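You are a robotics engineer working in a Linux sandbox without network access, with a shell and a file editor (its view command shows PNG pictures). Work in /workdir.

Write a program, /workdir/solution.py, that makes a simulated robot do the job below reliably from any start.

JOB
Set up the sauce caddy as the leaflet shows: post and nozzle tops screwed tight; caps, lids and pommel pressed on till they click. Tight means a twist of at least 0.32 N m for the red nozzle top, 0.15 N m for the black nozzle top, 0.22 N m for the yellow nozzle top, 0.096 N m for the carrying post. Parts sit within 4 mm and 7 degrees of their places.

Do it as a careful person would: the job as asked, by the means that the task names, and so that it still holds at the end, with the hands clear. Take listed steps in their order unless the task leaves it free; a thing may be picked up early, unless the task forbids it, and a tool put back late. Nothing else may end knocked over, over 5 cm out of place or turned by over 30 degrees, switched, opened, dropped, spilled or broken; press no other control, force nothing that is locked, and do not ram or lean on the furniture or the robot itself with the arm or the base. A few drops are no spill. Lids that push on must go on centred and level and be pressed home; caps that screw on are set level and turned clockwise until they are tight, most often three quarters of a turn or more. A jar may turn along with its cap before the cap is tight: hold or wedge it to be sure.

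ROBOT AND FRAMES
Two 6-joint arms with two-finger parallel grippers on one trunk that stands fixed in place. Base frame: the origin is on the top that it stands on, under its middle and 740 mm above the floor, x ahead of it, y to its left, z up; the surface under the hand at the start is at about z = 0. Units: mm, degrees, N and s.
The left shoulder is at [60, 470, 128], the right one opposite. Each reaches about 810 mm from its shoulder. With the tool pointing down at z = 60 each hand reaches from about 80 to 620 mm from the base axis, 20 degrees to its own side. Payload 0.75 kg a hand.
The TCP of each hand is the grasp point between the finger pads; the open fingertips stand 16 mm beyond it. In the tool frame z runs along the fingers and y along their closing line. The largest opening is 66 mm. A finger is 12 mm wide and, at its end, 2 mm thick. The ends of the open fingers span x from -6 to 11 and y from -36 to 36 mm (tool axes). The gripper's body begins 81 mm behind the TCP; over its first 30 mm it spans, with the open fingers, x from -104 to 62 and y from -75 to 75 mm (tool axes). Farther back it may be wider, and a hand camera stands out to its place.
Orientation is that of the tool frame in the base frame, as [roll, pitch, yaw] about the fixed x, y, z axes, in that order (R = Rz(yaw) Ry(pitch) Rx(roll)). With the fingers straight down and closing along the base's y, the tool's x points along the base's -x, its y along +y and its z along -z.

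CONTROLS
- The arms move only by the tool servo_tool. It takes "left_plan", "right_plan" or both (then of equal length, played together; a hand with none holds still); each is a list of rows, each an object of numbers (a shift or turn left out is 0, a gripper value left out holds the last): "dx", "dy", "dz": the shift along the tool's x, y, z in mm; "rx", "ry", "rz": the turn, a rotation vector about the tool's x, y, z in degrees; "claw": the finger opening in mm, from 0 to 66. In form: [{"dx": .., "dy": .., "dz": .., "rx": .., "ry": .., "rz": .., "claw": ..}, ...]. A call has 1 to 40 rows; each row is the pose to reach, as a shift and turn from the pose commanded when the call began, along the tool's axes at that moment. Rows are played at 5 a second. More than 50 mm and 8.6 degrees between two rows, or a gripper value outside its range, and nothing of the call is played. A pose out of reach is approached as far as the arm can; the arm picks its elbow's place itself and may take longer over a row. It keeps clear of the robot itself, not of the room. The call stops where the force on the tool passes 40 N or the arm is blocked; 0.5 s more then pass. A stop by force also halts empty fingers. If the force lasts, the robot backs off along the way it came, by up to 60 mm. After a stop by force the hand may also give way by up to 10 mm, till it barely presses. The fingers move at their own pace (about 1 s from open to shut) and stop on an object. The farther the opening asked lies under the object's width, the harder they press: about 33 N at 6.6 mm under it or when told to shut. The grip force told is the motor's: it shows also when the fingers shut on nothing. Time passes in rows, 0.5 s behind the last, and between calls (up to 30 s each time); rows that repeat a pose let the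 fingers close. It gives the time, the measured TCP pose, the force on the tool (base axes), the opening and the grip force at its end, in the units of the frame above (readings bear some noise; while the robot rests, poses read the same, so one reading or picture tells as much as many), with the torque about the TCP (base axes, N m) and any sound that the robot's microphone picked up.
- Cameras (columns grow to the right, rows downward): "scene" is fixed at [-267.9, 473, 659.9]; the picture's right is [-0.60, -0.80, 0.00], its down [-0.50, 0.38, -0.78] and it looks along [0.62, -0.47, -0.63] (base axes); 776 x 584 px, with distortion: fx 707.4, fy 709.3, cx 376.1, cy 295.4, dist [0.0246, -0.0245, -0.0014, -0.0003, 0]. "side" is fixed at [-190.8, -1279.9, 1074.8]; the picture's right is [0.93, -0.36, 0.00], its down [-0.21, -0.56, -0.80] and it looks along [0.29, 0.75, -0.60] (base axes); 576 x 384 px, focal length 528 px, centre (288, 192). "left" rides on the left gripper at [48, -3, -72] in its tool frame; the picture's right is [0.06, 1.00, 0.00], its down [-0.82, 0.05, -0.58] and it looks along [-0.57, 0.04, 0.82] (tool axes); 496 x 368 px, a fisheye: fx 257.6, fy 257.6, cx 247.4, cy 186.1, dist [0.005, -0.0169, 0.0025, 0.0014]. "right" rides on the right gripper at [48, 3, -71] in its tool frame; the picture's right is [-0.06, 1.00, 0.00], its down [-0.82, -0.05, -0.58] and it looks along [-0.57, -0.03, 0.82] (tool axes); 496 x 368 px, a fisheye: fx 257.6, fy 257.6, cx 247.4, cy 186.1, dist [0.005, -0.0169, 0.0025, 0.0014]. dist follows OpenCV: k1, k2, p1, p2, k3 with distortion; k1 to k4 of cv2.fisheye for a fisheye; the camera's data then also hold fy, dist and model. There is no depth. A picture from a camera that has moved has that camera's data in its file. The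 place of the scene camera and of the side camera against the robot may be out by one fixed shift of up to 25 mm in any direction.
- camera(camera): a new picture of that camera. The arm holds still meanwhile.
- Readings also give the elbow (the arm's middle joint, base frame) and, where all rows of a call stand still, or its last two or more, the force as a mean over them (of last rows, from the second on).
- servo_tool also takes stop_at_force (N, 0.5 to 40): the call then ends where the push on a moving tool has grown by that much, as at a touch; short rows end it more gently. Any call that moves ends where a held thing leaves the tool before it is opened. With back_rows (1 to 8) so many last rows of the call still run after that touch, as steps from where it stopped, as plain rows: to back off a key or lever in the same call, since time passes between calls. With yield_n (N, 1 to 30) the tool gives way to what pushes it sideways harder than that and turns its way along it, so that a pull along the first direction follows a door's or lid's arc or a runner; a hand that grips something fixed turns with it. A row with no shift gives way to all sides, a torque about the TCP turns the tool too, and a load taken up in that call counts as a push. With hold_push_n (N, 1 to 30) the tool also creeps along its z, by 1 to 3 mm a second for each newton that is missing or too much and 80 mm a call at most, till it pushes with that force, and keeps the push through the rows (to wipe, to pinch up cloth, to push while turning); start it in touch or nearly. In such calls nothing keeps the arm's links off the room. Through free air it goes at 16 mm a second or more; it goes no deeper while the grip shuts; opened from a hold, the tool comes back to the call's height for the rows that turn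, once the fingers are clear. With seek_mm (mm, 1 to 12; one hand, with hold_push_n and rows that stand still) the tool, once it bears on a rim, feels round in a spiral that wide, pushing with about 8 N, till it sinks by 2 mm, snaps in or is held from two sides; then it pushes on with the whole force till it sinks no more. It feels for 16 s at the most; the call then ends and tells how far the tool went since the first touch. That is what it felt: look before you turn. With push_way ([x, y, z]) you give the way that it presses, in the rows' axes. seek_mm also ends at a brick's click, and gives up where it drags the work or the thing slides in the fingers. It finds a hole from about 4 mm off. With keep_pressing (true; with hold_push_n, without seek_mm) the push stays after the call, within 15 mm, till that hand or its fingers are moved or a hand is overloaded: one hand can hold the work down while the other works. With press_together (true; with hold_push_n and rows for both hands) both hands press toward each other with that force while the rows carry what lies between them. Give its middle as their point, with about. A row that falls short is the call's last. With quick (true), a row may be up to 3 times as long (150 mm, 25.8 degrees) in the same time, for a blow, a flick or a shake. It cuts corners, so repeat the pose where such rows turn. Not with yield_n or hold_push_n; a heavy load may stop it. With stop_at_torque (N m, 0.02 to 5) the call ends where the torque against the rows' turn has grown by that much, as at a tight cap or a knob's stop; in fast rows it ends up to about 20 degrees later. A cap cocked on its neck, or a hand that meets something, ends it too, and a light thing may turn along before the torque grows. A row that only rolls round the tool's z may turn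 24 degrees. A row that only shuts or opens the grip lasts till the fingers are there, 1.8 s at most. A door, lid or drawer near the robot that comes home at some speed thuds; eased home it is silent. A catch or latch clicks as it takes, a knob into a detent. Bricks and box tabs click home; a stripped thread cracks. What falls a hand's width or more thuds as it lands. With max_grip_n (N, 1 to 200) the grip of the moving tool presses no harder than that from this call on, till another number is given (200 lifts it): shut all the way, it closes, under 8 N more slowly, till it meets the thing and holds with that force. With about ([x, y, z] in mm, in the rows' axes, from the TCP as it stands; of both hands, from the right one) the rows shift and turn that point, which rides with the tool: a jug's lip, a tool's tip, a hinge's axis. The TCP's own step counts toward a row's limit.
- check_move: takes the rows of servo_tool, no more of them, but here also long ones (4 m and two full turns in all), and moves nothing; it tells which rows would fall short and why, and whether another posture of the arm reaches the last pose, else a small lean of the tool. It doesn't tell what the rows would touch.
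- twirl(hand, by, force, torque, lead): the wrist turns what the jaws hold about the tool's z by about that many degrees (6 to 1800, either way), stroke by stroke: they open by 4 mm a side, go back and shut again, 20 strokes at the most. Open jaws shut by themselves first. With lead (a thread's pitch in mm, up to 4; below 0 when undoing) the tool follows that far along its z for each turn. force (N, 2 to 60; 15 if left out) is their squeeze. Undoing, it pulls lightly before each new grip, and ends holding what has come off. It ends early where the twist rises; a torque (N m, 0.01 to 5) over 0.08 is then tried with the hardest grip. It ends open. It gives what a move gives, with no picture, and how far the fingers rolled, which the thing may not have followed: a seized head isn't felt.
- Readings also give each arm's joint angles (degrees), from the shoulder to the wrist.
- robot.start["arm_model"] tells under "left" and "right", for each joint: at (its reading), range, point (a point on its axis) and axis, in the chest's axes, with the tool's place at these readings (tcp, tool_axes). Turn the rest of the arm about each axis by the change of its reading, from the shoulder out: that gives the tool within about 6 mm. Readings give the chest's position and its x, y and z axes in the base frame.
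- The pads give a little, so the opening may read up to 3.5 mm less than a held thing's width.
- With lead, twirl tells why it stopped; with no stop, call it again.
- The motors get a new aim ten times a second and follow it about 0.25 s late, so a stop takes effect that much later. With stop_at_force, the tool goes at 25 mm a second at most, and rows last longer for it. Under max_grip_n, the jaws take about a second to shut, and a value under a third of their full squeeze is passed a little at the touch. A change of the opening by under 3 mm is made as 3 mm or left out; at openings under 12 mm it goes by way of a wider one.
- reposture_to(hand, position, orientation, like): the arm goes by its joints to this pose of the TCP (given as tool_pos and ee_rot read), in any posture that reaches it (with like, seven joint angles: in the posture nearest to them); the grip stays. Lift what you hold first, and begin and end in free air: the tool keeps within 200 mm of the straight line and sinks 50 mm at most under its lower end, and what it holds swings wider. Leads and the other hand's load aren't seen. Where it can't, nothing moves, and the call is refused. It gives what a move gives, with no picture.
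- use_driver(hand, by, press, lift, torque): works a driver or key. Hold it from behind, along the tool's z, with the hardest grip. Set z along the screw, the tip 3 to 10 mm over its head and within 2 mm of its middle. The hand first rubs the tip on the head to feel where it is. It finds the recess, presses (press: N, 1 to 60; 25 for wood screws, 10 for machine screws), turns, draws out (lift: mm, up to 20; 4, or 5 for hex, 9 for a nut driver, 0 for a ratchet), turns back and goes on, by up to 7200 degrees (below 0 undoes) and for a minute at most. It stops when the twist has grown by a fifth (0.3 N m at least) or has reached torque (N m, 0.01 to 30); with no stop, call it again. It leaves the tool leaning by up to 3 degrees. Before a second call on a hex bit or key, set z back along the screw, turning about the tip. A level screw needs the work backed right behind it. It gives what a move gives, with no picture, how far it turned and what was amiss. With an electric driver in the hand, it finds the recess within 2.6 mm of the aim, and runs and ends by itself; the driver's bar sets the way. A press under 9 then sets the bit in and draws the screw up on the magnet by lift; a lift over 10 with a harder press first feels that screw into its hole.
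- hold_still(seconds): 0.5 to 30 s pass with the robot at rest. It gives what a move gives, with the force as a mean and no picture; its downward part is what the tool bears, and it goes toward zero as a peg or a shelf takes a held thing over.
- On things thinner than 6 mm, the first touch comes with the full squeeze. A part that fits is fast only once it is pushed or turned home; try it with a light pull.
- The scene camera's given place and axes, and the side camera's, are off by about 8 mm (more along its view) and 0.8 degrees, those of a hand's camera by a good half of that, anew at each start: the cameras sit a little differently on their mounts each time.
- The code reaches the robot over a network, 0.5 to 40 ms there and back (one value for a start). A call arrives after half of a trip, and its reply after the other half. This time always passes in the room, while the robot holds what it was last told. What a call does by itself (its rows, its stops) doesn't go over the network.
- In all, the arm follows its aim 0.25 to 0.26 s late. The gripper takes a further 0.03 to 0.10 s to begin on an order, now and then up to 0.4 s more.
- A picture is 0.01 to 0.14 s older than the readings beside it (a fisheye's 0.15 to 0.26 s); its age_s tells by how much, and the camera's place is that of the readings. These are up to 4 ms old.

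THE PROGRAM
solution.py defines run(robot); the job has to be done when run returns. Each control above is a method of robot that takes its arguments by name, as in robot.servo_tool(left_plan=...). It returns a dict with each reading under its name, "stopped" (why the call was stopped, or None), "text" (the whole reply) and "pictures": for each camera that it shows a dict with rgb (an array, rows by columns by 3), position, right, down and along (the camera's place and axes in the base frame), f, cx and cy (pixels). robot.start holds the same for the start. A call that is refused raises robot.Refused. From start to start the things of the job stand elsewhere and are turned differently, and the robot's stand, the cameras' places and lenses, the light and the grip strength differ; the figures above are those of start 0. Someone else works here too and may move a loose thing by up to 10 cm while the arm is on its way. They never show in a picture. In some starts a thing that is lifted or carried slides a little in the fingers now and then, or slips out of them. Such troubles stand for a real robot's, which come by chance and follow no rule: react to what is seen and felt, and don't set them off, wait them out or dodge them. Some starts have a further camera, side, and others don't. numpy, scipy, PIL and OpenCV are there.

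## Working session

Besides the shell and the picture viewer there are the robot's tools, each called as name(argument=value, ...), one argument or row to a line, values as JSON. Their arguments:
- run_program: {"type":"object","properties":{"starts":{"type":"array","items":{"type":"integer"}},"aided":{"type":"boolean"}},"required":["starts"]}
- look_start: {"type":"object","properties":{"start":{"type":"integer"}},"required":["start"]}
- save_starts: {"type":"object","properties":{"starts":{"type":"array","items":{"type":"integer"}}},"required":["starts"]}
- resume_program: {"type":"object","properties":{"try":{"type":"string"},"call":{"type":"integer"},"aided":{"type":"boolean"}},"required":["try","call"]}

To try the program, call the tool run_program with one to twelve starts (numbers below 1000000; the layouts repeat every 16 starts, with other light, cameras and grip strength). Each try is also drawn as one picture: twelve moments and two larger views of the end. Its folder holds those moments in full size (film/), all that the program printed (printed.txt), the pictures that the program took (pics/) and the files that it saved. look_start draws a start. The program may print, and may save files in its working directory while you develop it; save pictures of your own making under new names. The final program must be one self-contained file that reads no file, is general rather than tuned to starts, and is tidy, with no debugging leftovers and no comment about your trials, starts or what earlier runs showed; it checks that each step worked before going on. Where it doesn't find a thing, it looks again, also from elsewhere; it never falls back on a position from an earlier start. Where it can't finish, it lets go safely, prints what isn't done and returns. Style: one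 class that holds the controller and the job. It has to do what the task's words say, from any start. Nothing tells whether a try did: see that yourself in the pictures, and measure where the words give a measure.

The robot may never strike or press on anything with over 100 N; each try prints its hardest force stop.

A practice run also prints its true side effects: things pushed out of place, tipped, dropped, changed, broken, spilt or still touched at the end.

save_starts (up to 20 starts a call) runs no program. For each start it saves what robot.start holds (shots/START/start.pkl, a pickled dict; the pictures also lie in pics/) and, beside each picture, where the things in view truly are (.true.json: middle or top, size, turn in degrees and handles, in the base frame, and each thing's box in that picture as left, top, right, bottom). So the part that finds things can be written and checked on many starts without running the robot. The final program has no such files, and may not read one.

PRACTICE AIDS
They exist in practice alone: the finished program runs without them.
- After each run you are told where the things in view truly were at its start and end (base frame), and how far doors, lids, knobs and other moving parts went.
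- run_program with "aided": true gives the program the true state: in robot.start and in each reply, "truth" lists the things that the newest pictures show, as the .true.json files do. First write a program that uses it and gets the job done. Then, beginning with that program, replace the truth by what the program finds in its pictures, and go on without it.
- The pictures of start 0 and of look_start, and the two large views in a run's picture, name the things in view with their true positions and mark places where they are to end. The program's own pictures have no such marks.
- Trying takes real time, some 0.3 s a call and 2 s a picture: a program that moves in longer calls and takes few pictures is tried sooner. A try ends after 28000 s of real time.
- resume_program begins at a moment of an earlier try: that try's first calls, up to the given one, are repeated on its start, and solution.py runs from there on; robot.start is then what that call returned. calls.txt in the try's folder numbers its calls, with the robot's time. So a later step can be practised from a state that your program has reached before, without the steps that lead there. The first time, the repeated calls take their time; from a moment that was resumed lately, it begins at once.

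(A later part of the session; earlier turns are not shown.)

View /workdir/tmp/sc0.png

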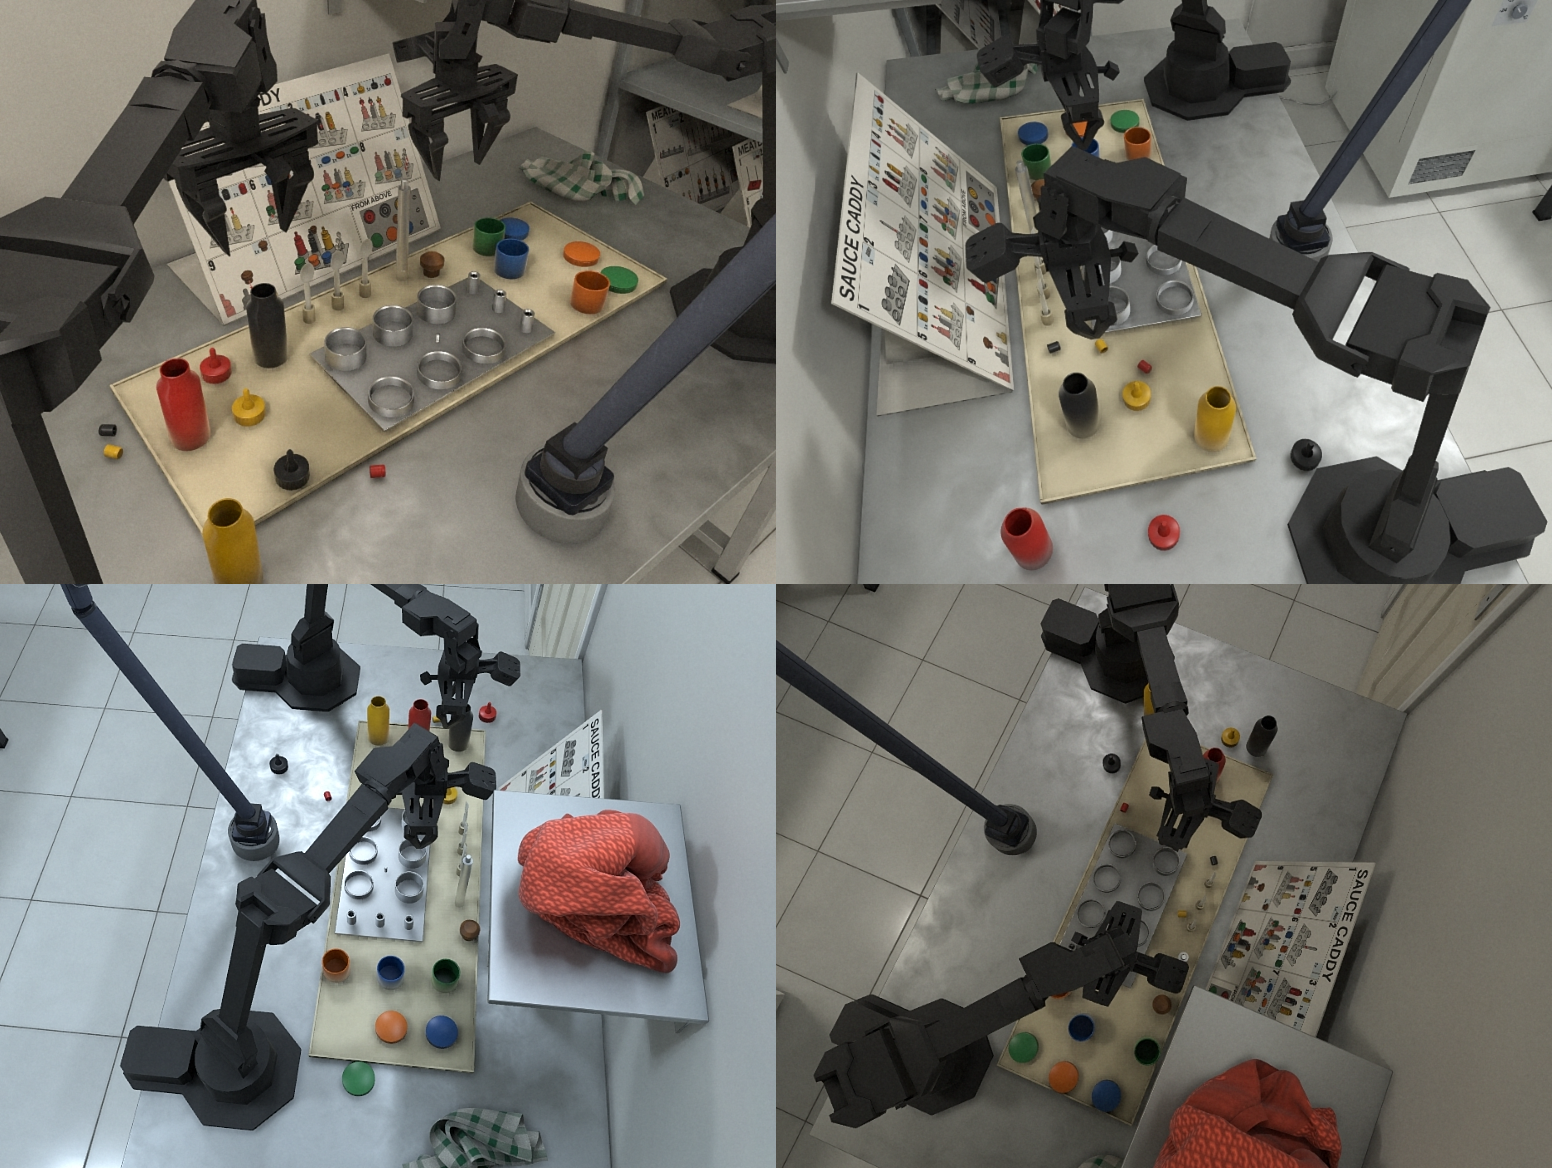

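View /workdir/tmp/sc1.png

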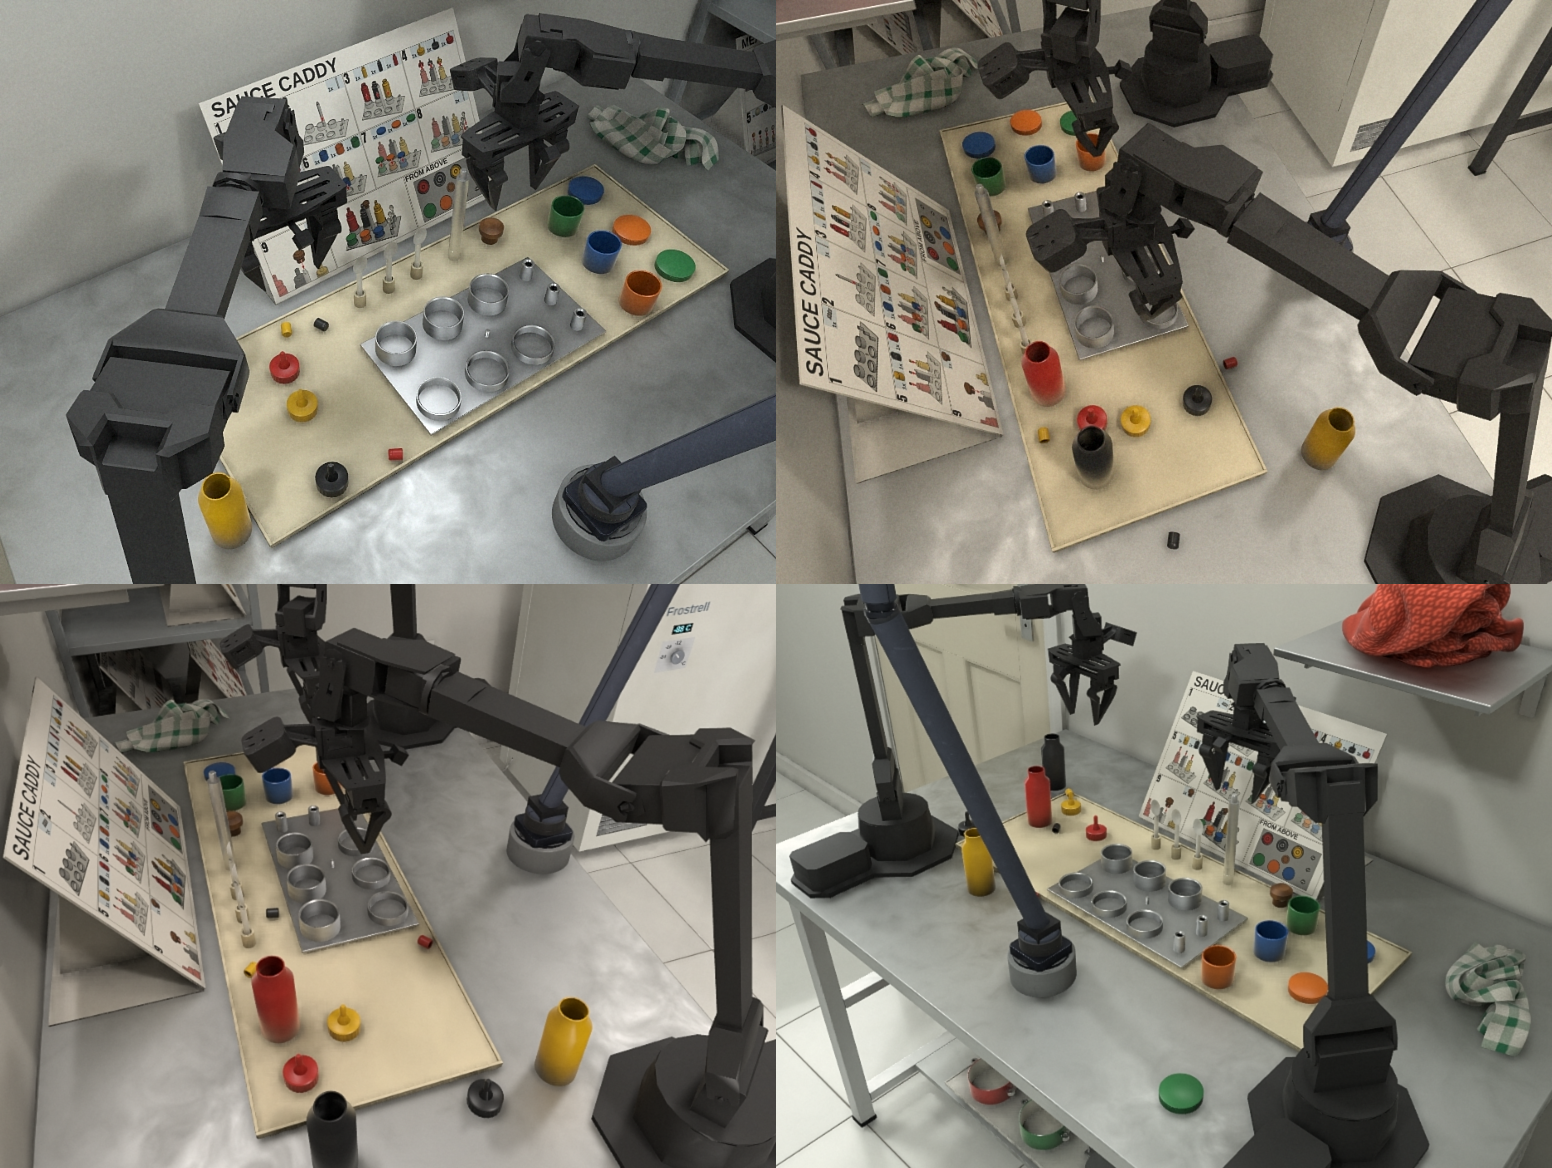

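View /workdir/tmp/sc2.png

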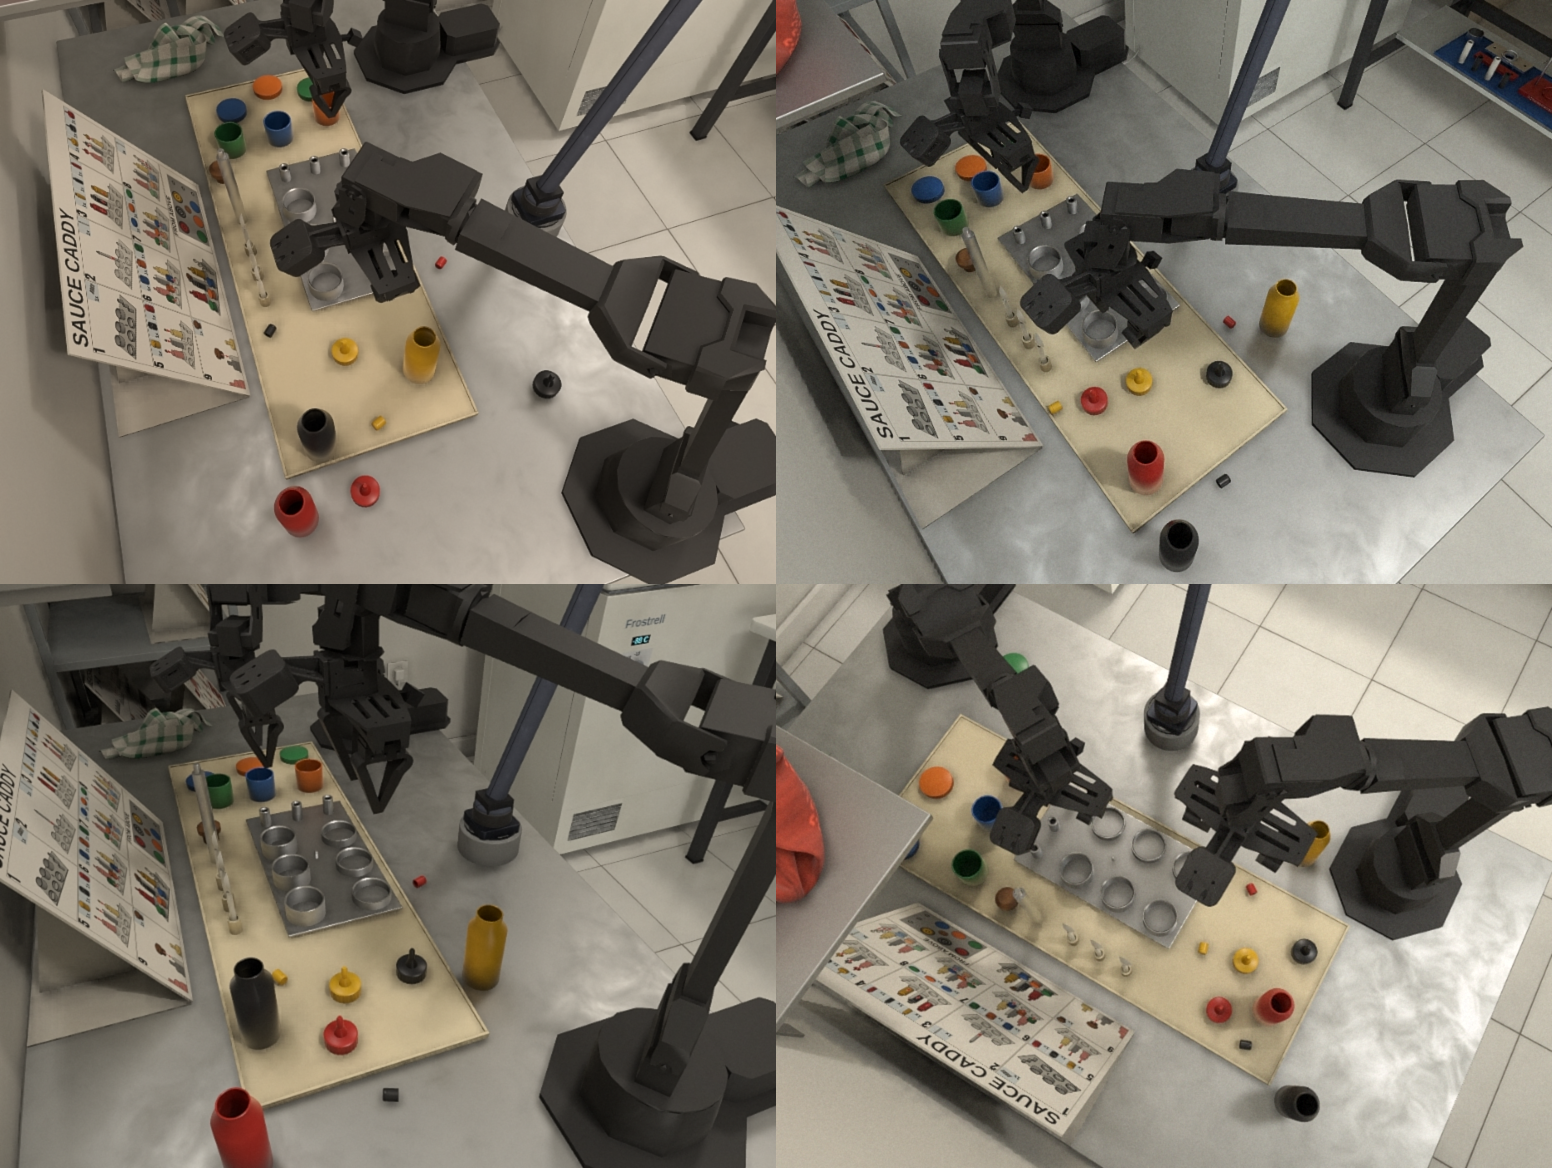

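View /workdir/tmp/sc3.png

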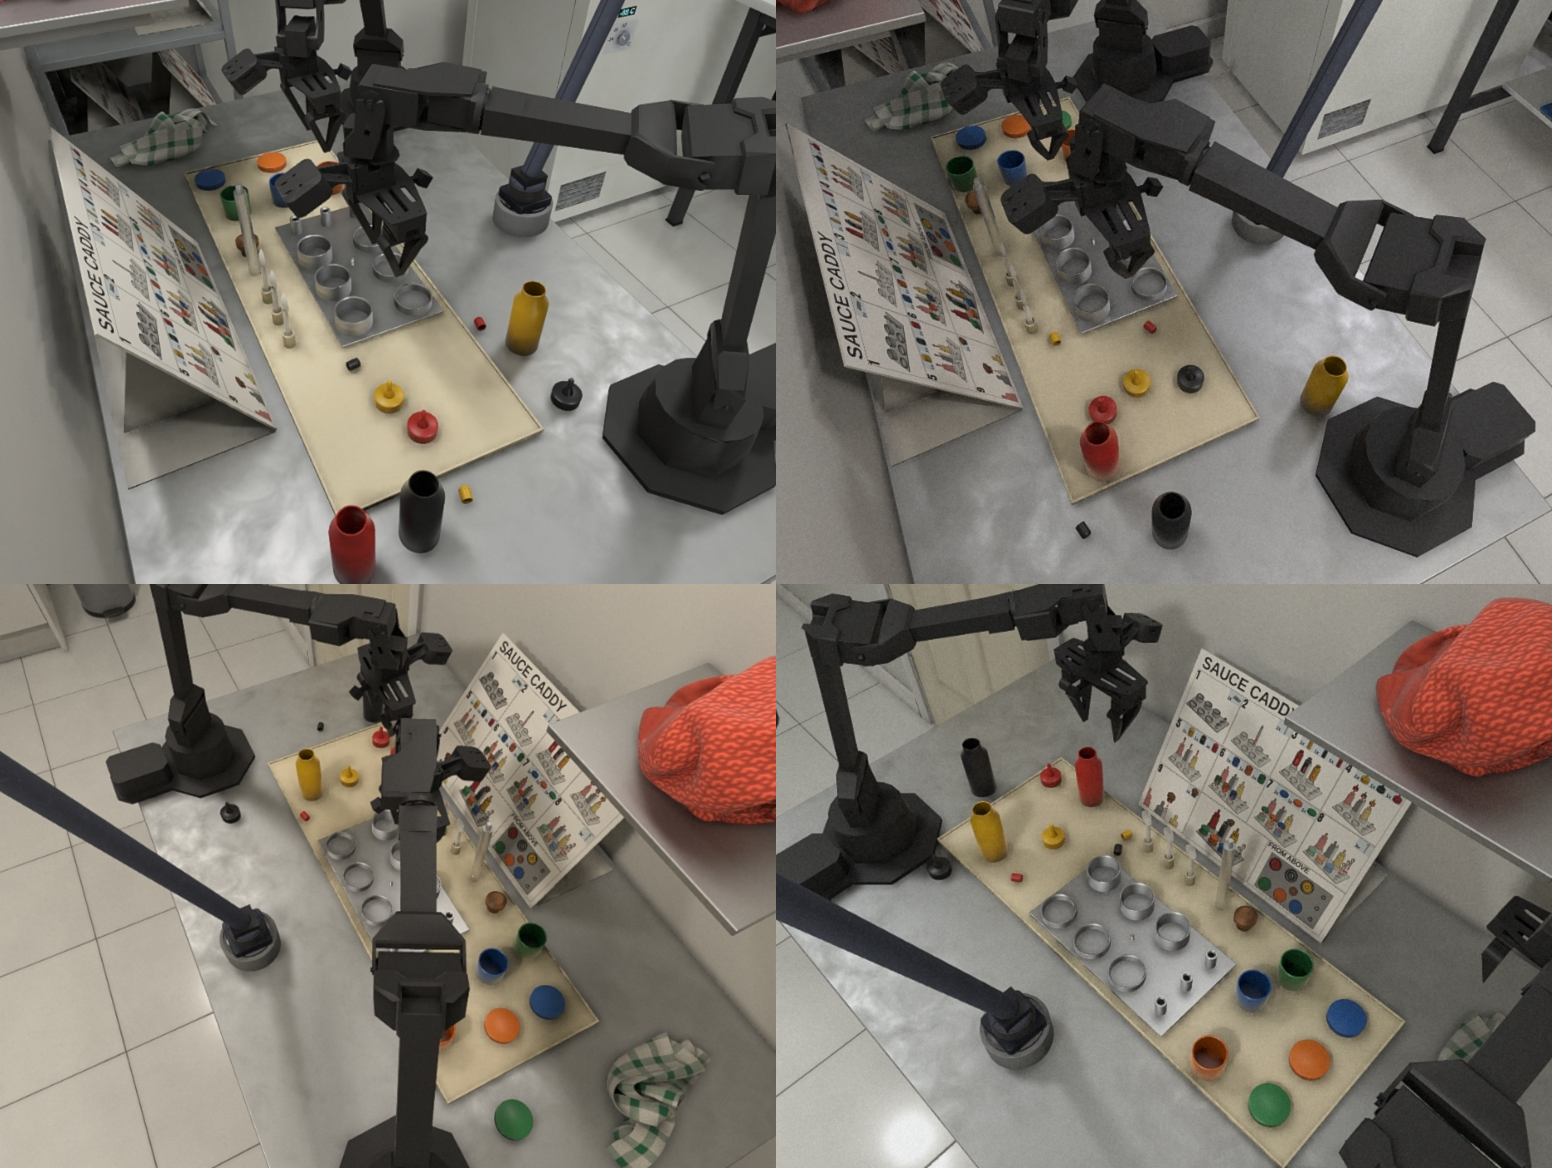

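look_start(
  start=4,
)

```text
clock: 0.0
left_tool_pos: [371.1, 188.8, 220.4]
left_ee_rot: [179.4, -0.7, 179.9]
left_force: [-0.5, -1.3, -0.3]
left_moment: [-0.01, 0.03, 0.04]
left_finger_gap: 65.9
left_grip_force: 0.1
left_joint angles: [42.1, 12.4, 0.0, 75.3, 0.1, 93.2, 41.8]
left_elbow: [151.1, 387.9, 408.1]
right_tool_pos: [335.0, -110.7, 220.1]
right_ee_rot: [-179.2, -0.4, -179.8]
right_force: [0.4, -0.4, -0.3]
right_moment: [-0.03, 0.02, -0.03]
right_finger_gap: 65.9
right_grip_force: 0.1
right_joint angles: [52.6, 19.7, 0.0, 64.7, -0.1, 96.5, 52.4]
right_elbow: [155.9, -344.8, 390.0]
chest position: [-0.0, 0.0, 128.0]
chest axes: [[1.0, 0.0004, 0.0], [-0.0004, 1.0, 0.0], [0.0, 0.0, 1.0]]
pictures: runs/002_start4/pics/000_scene.png, runs/002_start4/pics/000_right.png, runs/002_start4/pics/000_left.png, runs/002_start4/pics/000_side.png
```

View /workdir/runs/002_start4/pics/000_scene.png

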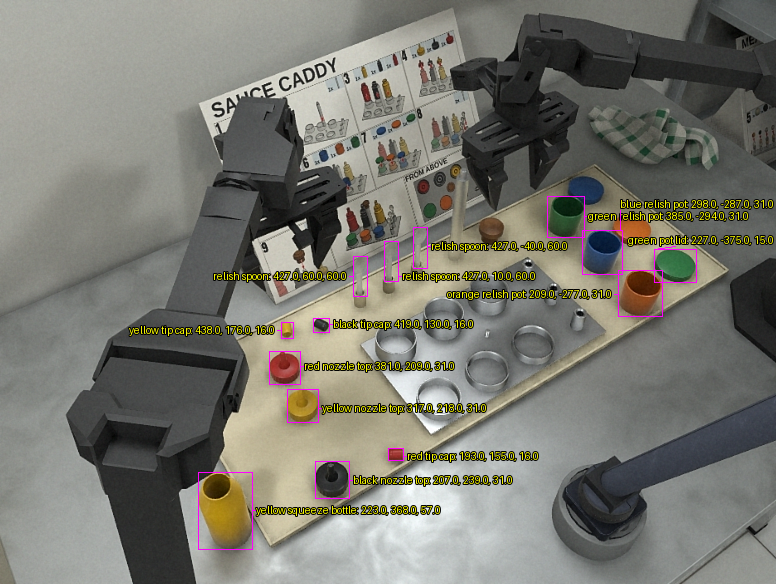

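```bash
cd /workdir; python3 -c "
import pickle, numpy as np
for i in range(16):
    s=pickle.load(open(f'shots/{i}/start.pkl','rb'))
    p=s['pictures']
    print(i,s['left_tool_pos'],s['left_ee_rot'],s['right_tool_pos'],s['right_ee_rot'],list(p), p['scene']['position'],p['scene']['f'],p['left']['f'],p['right']['f'],p['left']['rgb'].shape, s['arm_model']['left']['point'][0], s['chest position'])
"; python3 -c "
import cv2
a=cv2.imread('shots/4/pics/000_scene.png')[0:310,190:500]
b=cv2.imread('shots/15/pics/000_scene.png')[50:370,350:670]
a=cv2.resize(a,(800,800),interpolation=cv2.INTER_CUBIC);b=cv2.resize(b,(800,800),interpolation=cv2.INTER_CUBIC)
cv2.imwrite('tmp/a.png',cv2.hconcat([a,b]))"
```

```text
0 [296.4, 193.8, 285.7] [179.4, -0.5, 179.9] [332.4, -118.9, 252.2] [-179.3, -0.6, -179.7] ['scene', 'right', 'left', 'side'] [-267.9  473.   659.9] 707.4 257.6 257.6 (368, 496, 3) [60.0, 470.0, -48.0] [0.2, 0.0, 128.1]
1 [366.9, 198.5, 221.3] [179.4, -0.6, 179.8] [339.1, -98.3, 249.9] [-179.2, -0.5, -179.7] ['scene', 'right', 'left', 'side'] [377.7 630.7 827.1] 644.2 257.6 257.6 (368, 496, 3) [60.0, 470.0, -48.0] [-0.1, -0.0, 128.1]
2 [370.6, 191.7, 220.7] [179.4, -0.7, 179.7] [336.3, -104.7, 251.5] [-179.3, -0.8, -179.7] ['scene', 'right', 'left', 'side'] [ 330.2 -780.6 1237.9] 723.7 257.6 257.6 (368, 496, 3) [60.0, 470.0, -48.0] [0.1, -0.0, 127.9]
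3 [334.7, 111.3, 220.3] [179.3, -0.6, 179.8] [319.1, -150.9, 221.3] [-179.3, -0.5, -179.8] ['scene', 'right', 'left', 'side'] [ 367.7 -169.  1077.4] 522.0 257.6 257.6 (368, 496, 3) [60.0, 470.0, -48.0] [0.1, 0.0, 128.0]
4 [371.1, 188.8, 220.4] [179.4, -0.7, 179.9] [335.0, -110.7, 220.1] [-179.2, -0.4, -179.8] ['scene', 'right', 'left', 'side'] [-179.2  428.   852.4] 765.3 257.6 257.6 (368, 496, 3) [60.0, 470.0, -48.0] [-0.0, 0.0, 128.0]
5 [337.6, 100.7, 220.1] [179.2, -0.6, 179.7] [324.8, -139.3, 252.5] [-179.4, -0.5, -179.7] ['scene', 'right', 'left', 'side'] [474.1 494.2 823.2] 643.1 257.6 257.6 (368, 496, 3) [60.0, 470.0, -48.0] [0.0, -0.1, 127.9]
6 [333.0, 114.1, 220.5] [179.4, -0.6, 179.6] [323.1, -140.8, 221.1] [-179.3, -0.6, -179.7] ['scene', 'right', 'left', 'side'] [490.5 709.3 672.7] 664.7 257.6 257.6 (368, 496, 3) [60.0, 470.0, -48.0] [-0.0, 0.0, 127.9]
7 [353.3, 266.4, 243.9] [179.5, -0.6, 179.9] [342.9, -85.8, 219.9] [-179.2, -0.5, 179.9] ['scene', 'right', 'left', 'side'] [-573.7 -719.2  795. ] 795.4 257.6 257.6 (368, 496, 3) [60.0, 470.0, -48.0] [0.0, 0.1, 128.0]
8 [326.4, 132.6, 221.0] [179.3, -0.6, 179.8] [314.4, -159.0, 244.1] [-179.4, -0.5, -179.6] ['scene', 'right', 'left', 'side'] [462.9 500.9 862. ] 606.7 257.6 257.6 (368, 496, 3) [60.0, 470.0, -48.0] [0.0, -0.0, 128.0]
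9 [352.7, 223.3, 221.3] [179.4, -0.6, 179.9] [342.1, -87.3, 219.9] [-179.2, -0.5, -179.8] ['scene', 'right', 'left', 'side'] [562.  547.1 873.3] 623.1 257.6 257.6 (368, 496, 3) [60.0, 470.0, -48.0] [0.1, 0.1, 128.1]
10 [285.8, 209.4, 299.9] [179.4, -0.5, 180.0] [348.5, -59.0, 222.7] [-179.4, -0.3, 180.0] ['scene', 'right', 'left', 'side'] [460.9 744.3 624.6] 637.8 257.6 257.6 (368, 496, 3) [60.0, 470.0, -48.0] [0.1, 0.1, 128.0]
11 [270.8, 228.8, 330.1] [179.3, -0.5, 179.9] [288.9, -4.9, 219.7] [-179.1, -0.5, -179.8] ['scene', 'right', 'left', 'side'] [ 552.8  276.9 1031.9] 640.9 257.6 257.6 (368, 496, 3) [60.0, 470.0, -48.0] [-0.1, 0.0, 128.2]
12 [367.2, 198.4, 220.6] [179.3, -0.6, 179.8] [344.1, -78.2, 220.7] [-179.3, -0.5, -179.9] ['scene', 'right', 'left', 'side'] [606.8 719.2 713.7] 643.3 257.6 257.6 (368, 496, 3) [60.0, 470.0, -48.0] [0.0, -0.1, 128.1]
13 [324.3, 138.7, 257.4] [179.4, -0.5, 179.7] [328.9, -126.3, 220.7] [-179.3, -0.7, -179.8] ['scene', 'right', 'left', 'side'] [492.6 588.5 843.9] 624.5 257.6 257.6 (368, 496, 3) [60.0, 470.0, -48.0] [-0.2, 0.1, 128.1]
14 [361.9, 207.3, 220.9] [179.4, -0.7, 179.8] [286.5, -35.9, 219.6] [-179.2, -0.5, -179.8] ['scene', 'right', 'left', 'side'] [  -4.5 -496.   925.7] 566.2 257.6 257.6 (368, 496, 3) [60.0, 470.0, -48.0] [-0.1, -0.0, 127.8]
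15 [367.4, 198.7, 251.7] [179.4, -0.7, 179.9] [395.9, -470.9, 246.6] [179.9, -0.8, 180.0] ['scene', 'right', 'left', 'side'] [-151.4 -410.5  933.7] 675.8 257.6 257.6 (368, 496, 3) [60.0, 470.0, -48.0] [-0.0, 0.0, 128.0]
```

View /workdir/tmp/a.png

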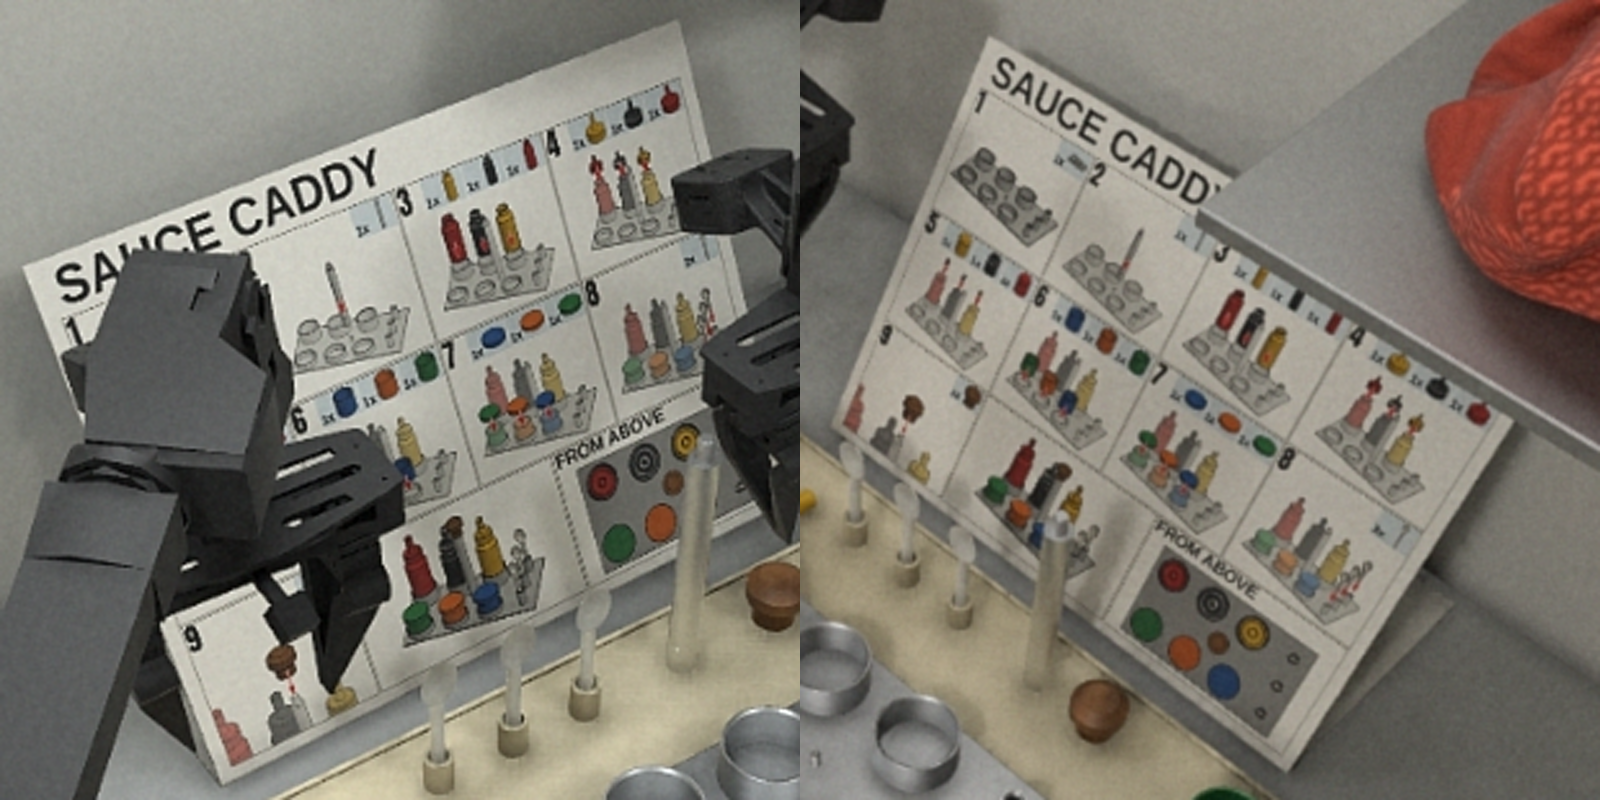

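```bash
cd /workdir; mkdir -p dev
cat > dev/geo.py <<'EOF'
import numpy as np, cv2, pickle, json
from scipy.spatial.transform import Rotation as Rot
def rpy(a): return Rot.from_euler('xyz',a,degrees=True).as_matrix()
def rv(v): return Rot.from_rotvec(np.radians(v)).as_matrix()
def torv(R): return np.degrees(Rot.from_matrix(R).as_rotvec())
def T(R,p):
    M=np.eye(4);M[:3,:3]=R;M[:3,3]=p;return M
def inv(M):
    N=np.eye(4);N[:3,:3]=M[:3,:3].T;N[:3,3]=-M[:3,:3].T@M[:3,3];return N
def campose(p):
    R=np.array([p['right'],p['down'],p['along']],float).T
    u,s,v=np.linalg.svd(R)
    return T(u@v,p['position'])
def project(p,X,M=None):
    M=campose(p) if M is None else M
    X=np.asarray(X,float);c=(X-M[:3,3])@M[:3,:3]
    f=p['f'];fy=p.get('fy',f);d=p.get('dist',[0]*5)
    if p.get('model')=='fisheye':
        r=np.hypot(c[...,0],c[...,1])+1e-12;t=np.arctan2(r,c[...,2]);t2=t*t
        s=t*(1+t2*(d[0]+t2*(d[1]+t2*(d[2]+t2*d[3]))))/r
        x,y=c[...,0]*s,c[...,1]*s
    else:
        a,b=c[...,0]/c[...,2],c[...,1]/c[...,2];r2=a*a+b*b
        k=1+r2*(d[0]+r2*(d[1]+r2*d[4]))
        x=a*k+2*d[2]*a*b+d[3]*(r2+2*a*a);y=b*k+d[2]*(r2+2*b*b)+2*d[3]*a*b
    return np.stack([p['cx']+f*x,p['cy']+fy*y],-1)
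def ray(p,uv,M=None):
    M=campose(p) if M is None else M
    uv=np.asarray(uv,float);f=p['f'];fy=p.get('fy',f);d=p.get('dist',[0]*5)
    x=(uv[...,0]-p['cx'])/f;y=(uv[...,1]-p['cy'])/fy
    if p.get('model')=='fisheye':
        r=np.hypot(x,y)+1e-12;t=r.copy()
        for _ in range(8):
            t2=t*t;t=r/(1+t2*(d[0]+t2*(d[1]+t2*(d[2]+t2*d[3]))))
        c=np.stack([np.sin(t)*x/r,np.sin(t)*y/r,np.cos(t)],-1)
    else:
        a,b=x.copy(),y.copy()
        for _ in range(8):
            r2=a*a+b*b;k=1+r2*(d[0]+r2*(d[1]+r2*d[4]))
            a,b=(x-2*d[2]*a*b-d[3]*(r2+2*a*a))/k,(y-d[2]*(r2+2*b*b)-2*d[3]*a*b)/k
        c=np.stack([a,b,np.ones_like(a)],-1);c/=np.linalg.norm(c,axis=-1,keepdims=True)
    return c@M[:3,:3].T
def onz(p,uv,z,M=None):
    M=campose(p) if M is None else M
    d=ray(p,uv,M);return M[:3,3]+d*((z-M[2,3])/d[...,2])[...,None]
def ortho(p,z,x0,x1,y0,y1,s=1.0,M=None):
    "top view: up = +x, left = +y"
    xs=np.arange(x1,x0,-1/s);ys=np.arange(y1,y0,-1/s)
    X,Y=np.meshgrid(xs,ys,indexing='ij')
    uv=project(p,np.stack([X,Y,np.full_like(X,z)],-1),M).astype(np.float32)
    return cv2.remap(p['rgb'],uv[...,0],uv[...,1],cv2.INTER_CUBIC)
def save(path,rgb): cv2.imwrite(path,np.ascontiguousarray(rgb[...,::-1]))
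def sheet(ims,n,scale=1):
    ims=[cv2.resize(i,None,fx=scale,fy=scale,interpolation=cv2.INTER_CUBIC if scale>1 else cv2.INTER_AREA) if scale!=1 else i for i in ims]
    h=max(i.shape[0] for i in ims);w=max(i.shape[1] for i in ims)
    out=np.zeros((h*((len(ims)+n-1)//n),w*n,3),np.uint8)
    for k,i in enumerate(ims): out[k//n*h:k//n*h+i.shape[0],k%n*w:k%n*w+i.shape[1]]=i
    return out
EOF
cd dev; python3 -c "
from geo import *
s=pickle.load(open('../shots/4/start.pkl','rb'));p=s['pictures']['scene']
for n,uv,z in [('redring',(395,338),40),('blk',(443,313),40),('yel',(488,289),40),('green',(438,397),28),('or',(486,368),28),('blue',(532,343),28),('stud',(487,337),13),('s1',(527,263),45),('s2',(552,287),45),('s3',(579,313),45),('post',(456,258),9),('pommel',(490,238),9),('spoon',(360,303),9),('c1',(361,347),13),('c2',(431,433),13),('c3',(606,332),13),('c4',(527,257),13),('t1',(271,545),9),('t2',(728,268),9),('t3',(597,164),9),('leaf1',(278,303),0),('bluelid',(586,188),21),('orlid',(631,228),21),('grlid',(675,264),21)]:
    print(n,onz(p,uv,z).round(0))
"
```

```text
redring [307.  78.  40.]
blk [306.   1.  40.]
yel [306. -76.  40.]
green [208.  80.  28.]
or [210.   2.  28.]
blue [207. -74.  28.]
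stud [256. -39.  13.]
s1 [ 310. -149.   45.]
s2 [ 257. -149.   45.]
s3 [ 203. -149.   45.]
post [397. -94.   9.]
pommel [ 402. -162.    9.]
spoon [404.  72.   9.]
c1 [336. 114.  13.]
c2 [178. 111.  13.]
c3 [ 173. -180.   13.]
c4 [ 338. -180.   13.]
t1 [164. 344.   9.]
t2 [ 162. -414.    9.]
t3 [ 437. -416.    9.]
leaf1 [474. 166.   0.]
bluelid [ 395. -349.   21.]
orlid [ 292. -344.   21.]
grlid [ 205. -344.   21.]
```

```bash
cd /workdir; cat > dev/ctl.py <<'EOF'
import sys, time, pickle
import numpy as np
from geo import *
DOWN=np.diag([-1.,1,-1])
def Rz(a): return rv([0,0,a])
class Ctl:
    def __init__(s,robot):
        s.r=robot; s.last=robot.start; s.log=[]; s.cmd={h:s.pose(h) for h in('left','right')}
    def pose(s,h): return T(rpy(s.last[h+'_ee_rot']),s.last[h+'_tool_pos'])
    def call(s,name,**k):
        t=time.time(); r=getattr(s.r,name)(**k)
        if 'left_tool_pos' in r: s.last=r
        s.log.append(dict(name=name,k=k,r=r,cmd={h:m.copy() for h,m in s.cmd.items()},dt=time.time()-t)); return r
    def rows(s,h,Ms,claw=None):
        out=[]
        for M in Ms:
            D=inv(s.cmd[h])@M; v=torv(D[:3,:3])
            row=dict(dx=D[0,3],dy=D[1,3],dz=D[2,3],rx=v[0],ry=v[1],rz=v[2])
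            if claw is not None: row['claw']=claw
            out.append({k:float(x) for k,x in row.items()})
        return out
    def line(s,A,B,step=30,astep=7):
        v=torv(A[:3,:3].T@B[:3,:3]); n=int(max(1,np.ceil(np.linalg.norm(B[:3,3]-A[:3,3])/step),np.ceil(np.linalg.norm(v)/astep)))
        return [T(A[:3,:3]@rv(v*k/n),A[:3,3]+(B[:3,3]-A[:3,3])*k/n) for k in range(1,n+1)]
    def go(s,h,R,p,claw=None,step=30,astep=7,hold=0,**k):
        B=T(R,p); Ms=s.line(s.cmd[h],B,step,astep)+[B]*hold
        while Ms:
            part,Ms=Ms[:40],Ms[40:]
            rows=s.rows(h,part,claw); s.cmd[h]=part[-1]
            r=s.call('servo_tool',**{h+'_plan':rows},**k)
            if r['stopped']: print('STOP',r['stopped']); s.cmd[h]=s.pose(h); break
        return r
    def err(s,h):
        M=s.pose(h); return (M[:3,3]-s.cmd[h][:3,3]).round(1), torv(M[:3,:3]@s.cmd[h][:3,:3].T).round(1)
    def pic(s,c): return s.call('camera',camera=c)
    def dump(s): pickle.dump(dict(start=s.r.start,log=s.log),open('log.pkl','wb'))
EOF
cat > solution.py <<'EOF'
import sys; sys.path.insert(0,'/workdir/dev')
from ctl import *
import os
def run(robot):
    c=Ctl(robot); print(os.getcwd(), [a for a in dir(robot) if not a.startswith('_')])
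    r=c.go('right',DOWN,[300,-400,260]); print(r['text']); print(r.keys(), list(r.get('pictures',{})))
    r=c.pic('left'); print(r['text']); print(r.keys())
    for yaw,tilt,p in [(0,0,[280,100,260]),(0,0,[280,0,200]),(0,20,[280,0,200]),(0,-20,[280,-40,200]),(-45,0,[280,-20,200]),(-90,0,[280,-40,200]),(-90,20,[280,-40,200]),(-135,0,[280,-40,200]),(-180,0,[280,-40,200]),(-90,0,[280,-40,200]),(0,0,[280,-40,200]),(45,0,[280,-40,200]),(0,0,[280,-40,100]),(0,0,[350,-100,200]),(0,-30,[420,0,240])]:
        r=c.go('left',Rz(yaw)@rv([0,tilt,0])@DOWN,p)
        print(yaw,tilt,p,c.err('left'),r['left_force'],r['left_joint angles'],r['clock'],round(c.log[-1]['dt'],2))
        c.pic('left'); print('  pic',round(c.log[-1]['dt'],2),c.last['clock'])
    c.pic('scene'); print('  pic',round(c.log[-1]['dt'],2))
    print(robot.check_move(left_plan=[dict(dx=500)]))
    c.dump()
EOF
```

```text
(no output)
```

run_program(
  starts=[4],
)

```text
start 4: the program ran to its end; ended at 31 s after 34 calls; force stops 0; side effects: none; picture: runs/003_start4/film.png
truly, at the start (base frame, mm): red squeeze bottle middle [456.0, 384.0, 57.0], turned 64.0 degrees; black squeeze bottle middle [407.0, 295.0, 66.0], turned -90.0 degrees; yellow squeeze bottle middle [223.0, 368.0, 57.0], turned 129.0 degrees; green relish pot middle [385.0, -294.0, 31.0], turned 19.0 degrees; relish spoon middle [427.0, 60.0, 60.0], turned -90.0 degrees; orange relish pot middle [209.0, -277.0, 31.0], turned 119.0 degrees; relish spoon middle [427.0, 10.0, 60.0], turned -90.0 degrees; blue relish pot middle [298.0, -287.0, 31.0], turned 21.0 degrees; relish spoon middle [427.0, -40.0, 60.0], turned -90.0 degrees; red nozzle top middle [381.0, 209.0, 31.0], turned 64.0 degrees; red tip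 cap middle [193.0, 155.0, 16.0], turned 167.0 degrees; black nozzle top middle [207.0, 239.0, 31.0], turned -56.0 degrees; black tip cap middle [419.0, 130.0, 16.0], turned 92.0 degrees; yellow nozzle top middle [317.0, 218.0, 31.0], turned -90.0 degrees; yellow tip cap middle [438.0, 176.0, 16.0], turned 1.0 degrees; green pot lid middle [227.0, -375.0, 15.0], turned -90.0 degrees
truly, at the end (base frame, mm): red squeeze bottle middle [456.0, 384.0, 57.0], turned 64.0 degrees; black squeeze bottle middle [407.0, 295.0, 66.0], turned -90.0 degrees; yellow squeeze bottle middle [223.0, 368.0, 57.0], turned 129.0 degrees; green relish pot middle [385.0, -294.0, 31.0], turned 19.0 degrees; relish spoon middle [427.0, 60.0, 60.0], turned -90.0 degrees; orange relish pot middle [209.0, -277.0, 31.0], turned 119.0 degrees; relish spoon middle [427.0, 10.0, 60.0], turned -90.0 degrees; blue relish pot middle [298.0, -287.0, 31.0], turned 21.0 degrees; relish spoon middle [427.0, -40.0, 60.0], turned -90.0 degrees; red nozzle top middle [381.0, 209.0, 31.0], turned 64.0 degrees; red tip cap middle [193.0, 155.0, 16.0], turned 167.0 degrees; black nozzle top middle [207.0, 239.0, 31.0], turned -56.0 degrees; black tip cap middle [419.0, 130.0, 16.0], turned 92.0 degrees; yellow nozzle top middle [317.0, 218.0, 31.0], turned -90.0 degrees; yellow tip cap middle [438.0, 176.0, 16.0], turned 1.0 degrees; green pot lid middle [227.0, -375.0, 15.0], turned -90.0 degrees
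.5, -2.8, -0.6])) [7.7, -26.7, 6.7] [74.8, 40.3, 0.0, 39.8, -22.3, 94.5, 71.1] 8.4 1.95
  pic 1.29 8.4
-45 0 [280, -20, 200] (array([-1.9, -0.6,  0.7]), array([ 0.2, -3.9, -0. ])) [-8.4, 19.2, -7.5] [67.4, 42.5, 0.0, 29.9, -3.8, 106.4, 21.2] 10.7 1.83
  pic 2.22 10.7
-90 0 [280, -40, 200] (array([ 0.4, 10.1, -0.1]), array([-0.5, -3.7, 19.3])) [-1.0, 3.6, 0.9] [67.5, 51.4, 0.0, 12.7, -3.8, 114.5, -4.8] 12.3 1.83
  pic 1.51 12.3
-90 20 [280, -40, 200] (array([ 0.4, 10. , -0.1]), array([-20.3,  -7. ,  18.5])) [-0.4, 3.6, 0.4] [67.5, 51.5, 0.0, 12.6, -3.8, 114.6, -4.8] 13.0 0.67
  pic 1.13 13.0
-135 0 [280, -40, 200] (array([ -0.9,   9. , -11.3]), array([-19.1,  -6.8,  18.5])) [6.4, -17.9, 4.4] [67.2, 24.5, 0.0, 65.5, -2.3, 70.0, -48.8] 15.2 1.75
  pic 1.39 15.2
-180 0 [280, -40, 200] (array([ -0.6,   9.7, -12.3]), array([-19.2,  -6.9,  18.9])) [-0.4, -0.2, -4.5] [67.1, 24.2, 0.0, 66.2, -2.4, 69.4, -93.4] 17.2 1.94
  pic 3.07 17.2
-90 0 [280, -40, 200] (array([ -1.6,   9.9, -11.6]), array([-19.2,  -6.8,  18.2])) [2.9, -8.7, -0.5] [67.1, 24.1, 0.0, 66.2, -2.1, 69.5, -4.1] 20.4 2.52
  pic 1.27 20.4
0 0 [280, -40, 200] (array([ -1.5,   9.7, -11. ]), array([-19.3,  -6.8,  18. ])) [2.4, -6.0, 0.6] [67.1, 24.1, 0.0, 66.2, -2.1, 69.4, 85.6] 23.5 2.31
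  pic 1.83 23.5
45 0 [280, -40, 200] (array([ -1.4,   9.8, -10.3]), array([-19.4,  -6.8,  18.2])) [2.8, -6.6, -1.0] [67.1, 24.0, 0.0, 66.2, -2.1, 69.5, 130.9] 25.5 1.49
  pic 1.29 25.5
0 0 [280, -40, 100] (array([ 14.8, -21.2,   6.4]), array([-20.1,  -6.9,  18.6])) [-5.2, 10.1, 0.1] [66.8, 33.1, 0.0, 67.3, -2.0, 58.5, 86.2] 27.4 1.56
  pic 1.34 27.4
0 0 [350, -100, 200] (array([12.6, 42.3, 22.6]), array([-20.3,  -6.9,  18.7])) [-7.8, 12.0, -3.3] [60.0, 47.6, 0.0, 18.4, 0.7, 92.7, 79.0] 29.0 1.68
  pic 1.91 29.0
0 -30 [420, 0, 240] (array([-25.1,  63.5, -19. ]), array([-19.7,  -6.1,  18.8])) [7.7, -14.6, 2.1] [61.0, 16.3, 0.0, 77.6, -32.2, 64.0, 94.2] 30.7 1.58
  pic 1.21 30.7
  pic 1.37
{'stopped': None, 'text': "left hand would fall short: row 1 (row 1: the arm would meet the robot's body; short by 160.0 mm and 0.0 degrees; no clear posture reaches the last pose from here; it does with the tool turned by [-22.0, -14.0, -16.0] degrees about the base axes)", 'left hand would fall short': "row 1 (row 1: the arm would meet the robot's body; short by 160.0 mm and 0.0 degrees; no clear posture reaches the last pose from here; it does with the tool turned by [-22.0, -14.0, -16.0] degrees about the base axes)", 'pictures': {}}
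```

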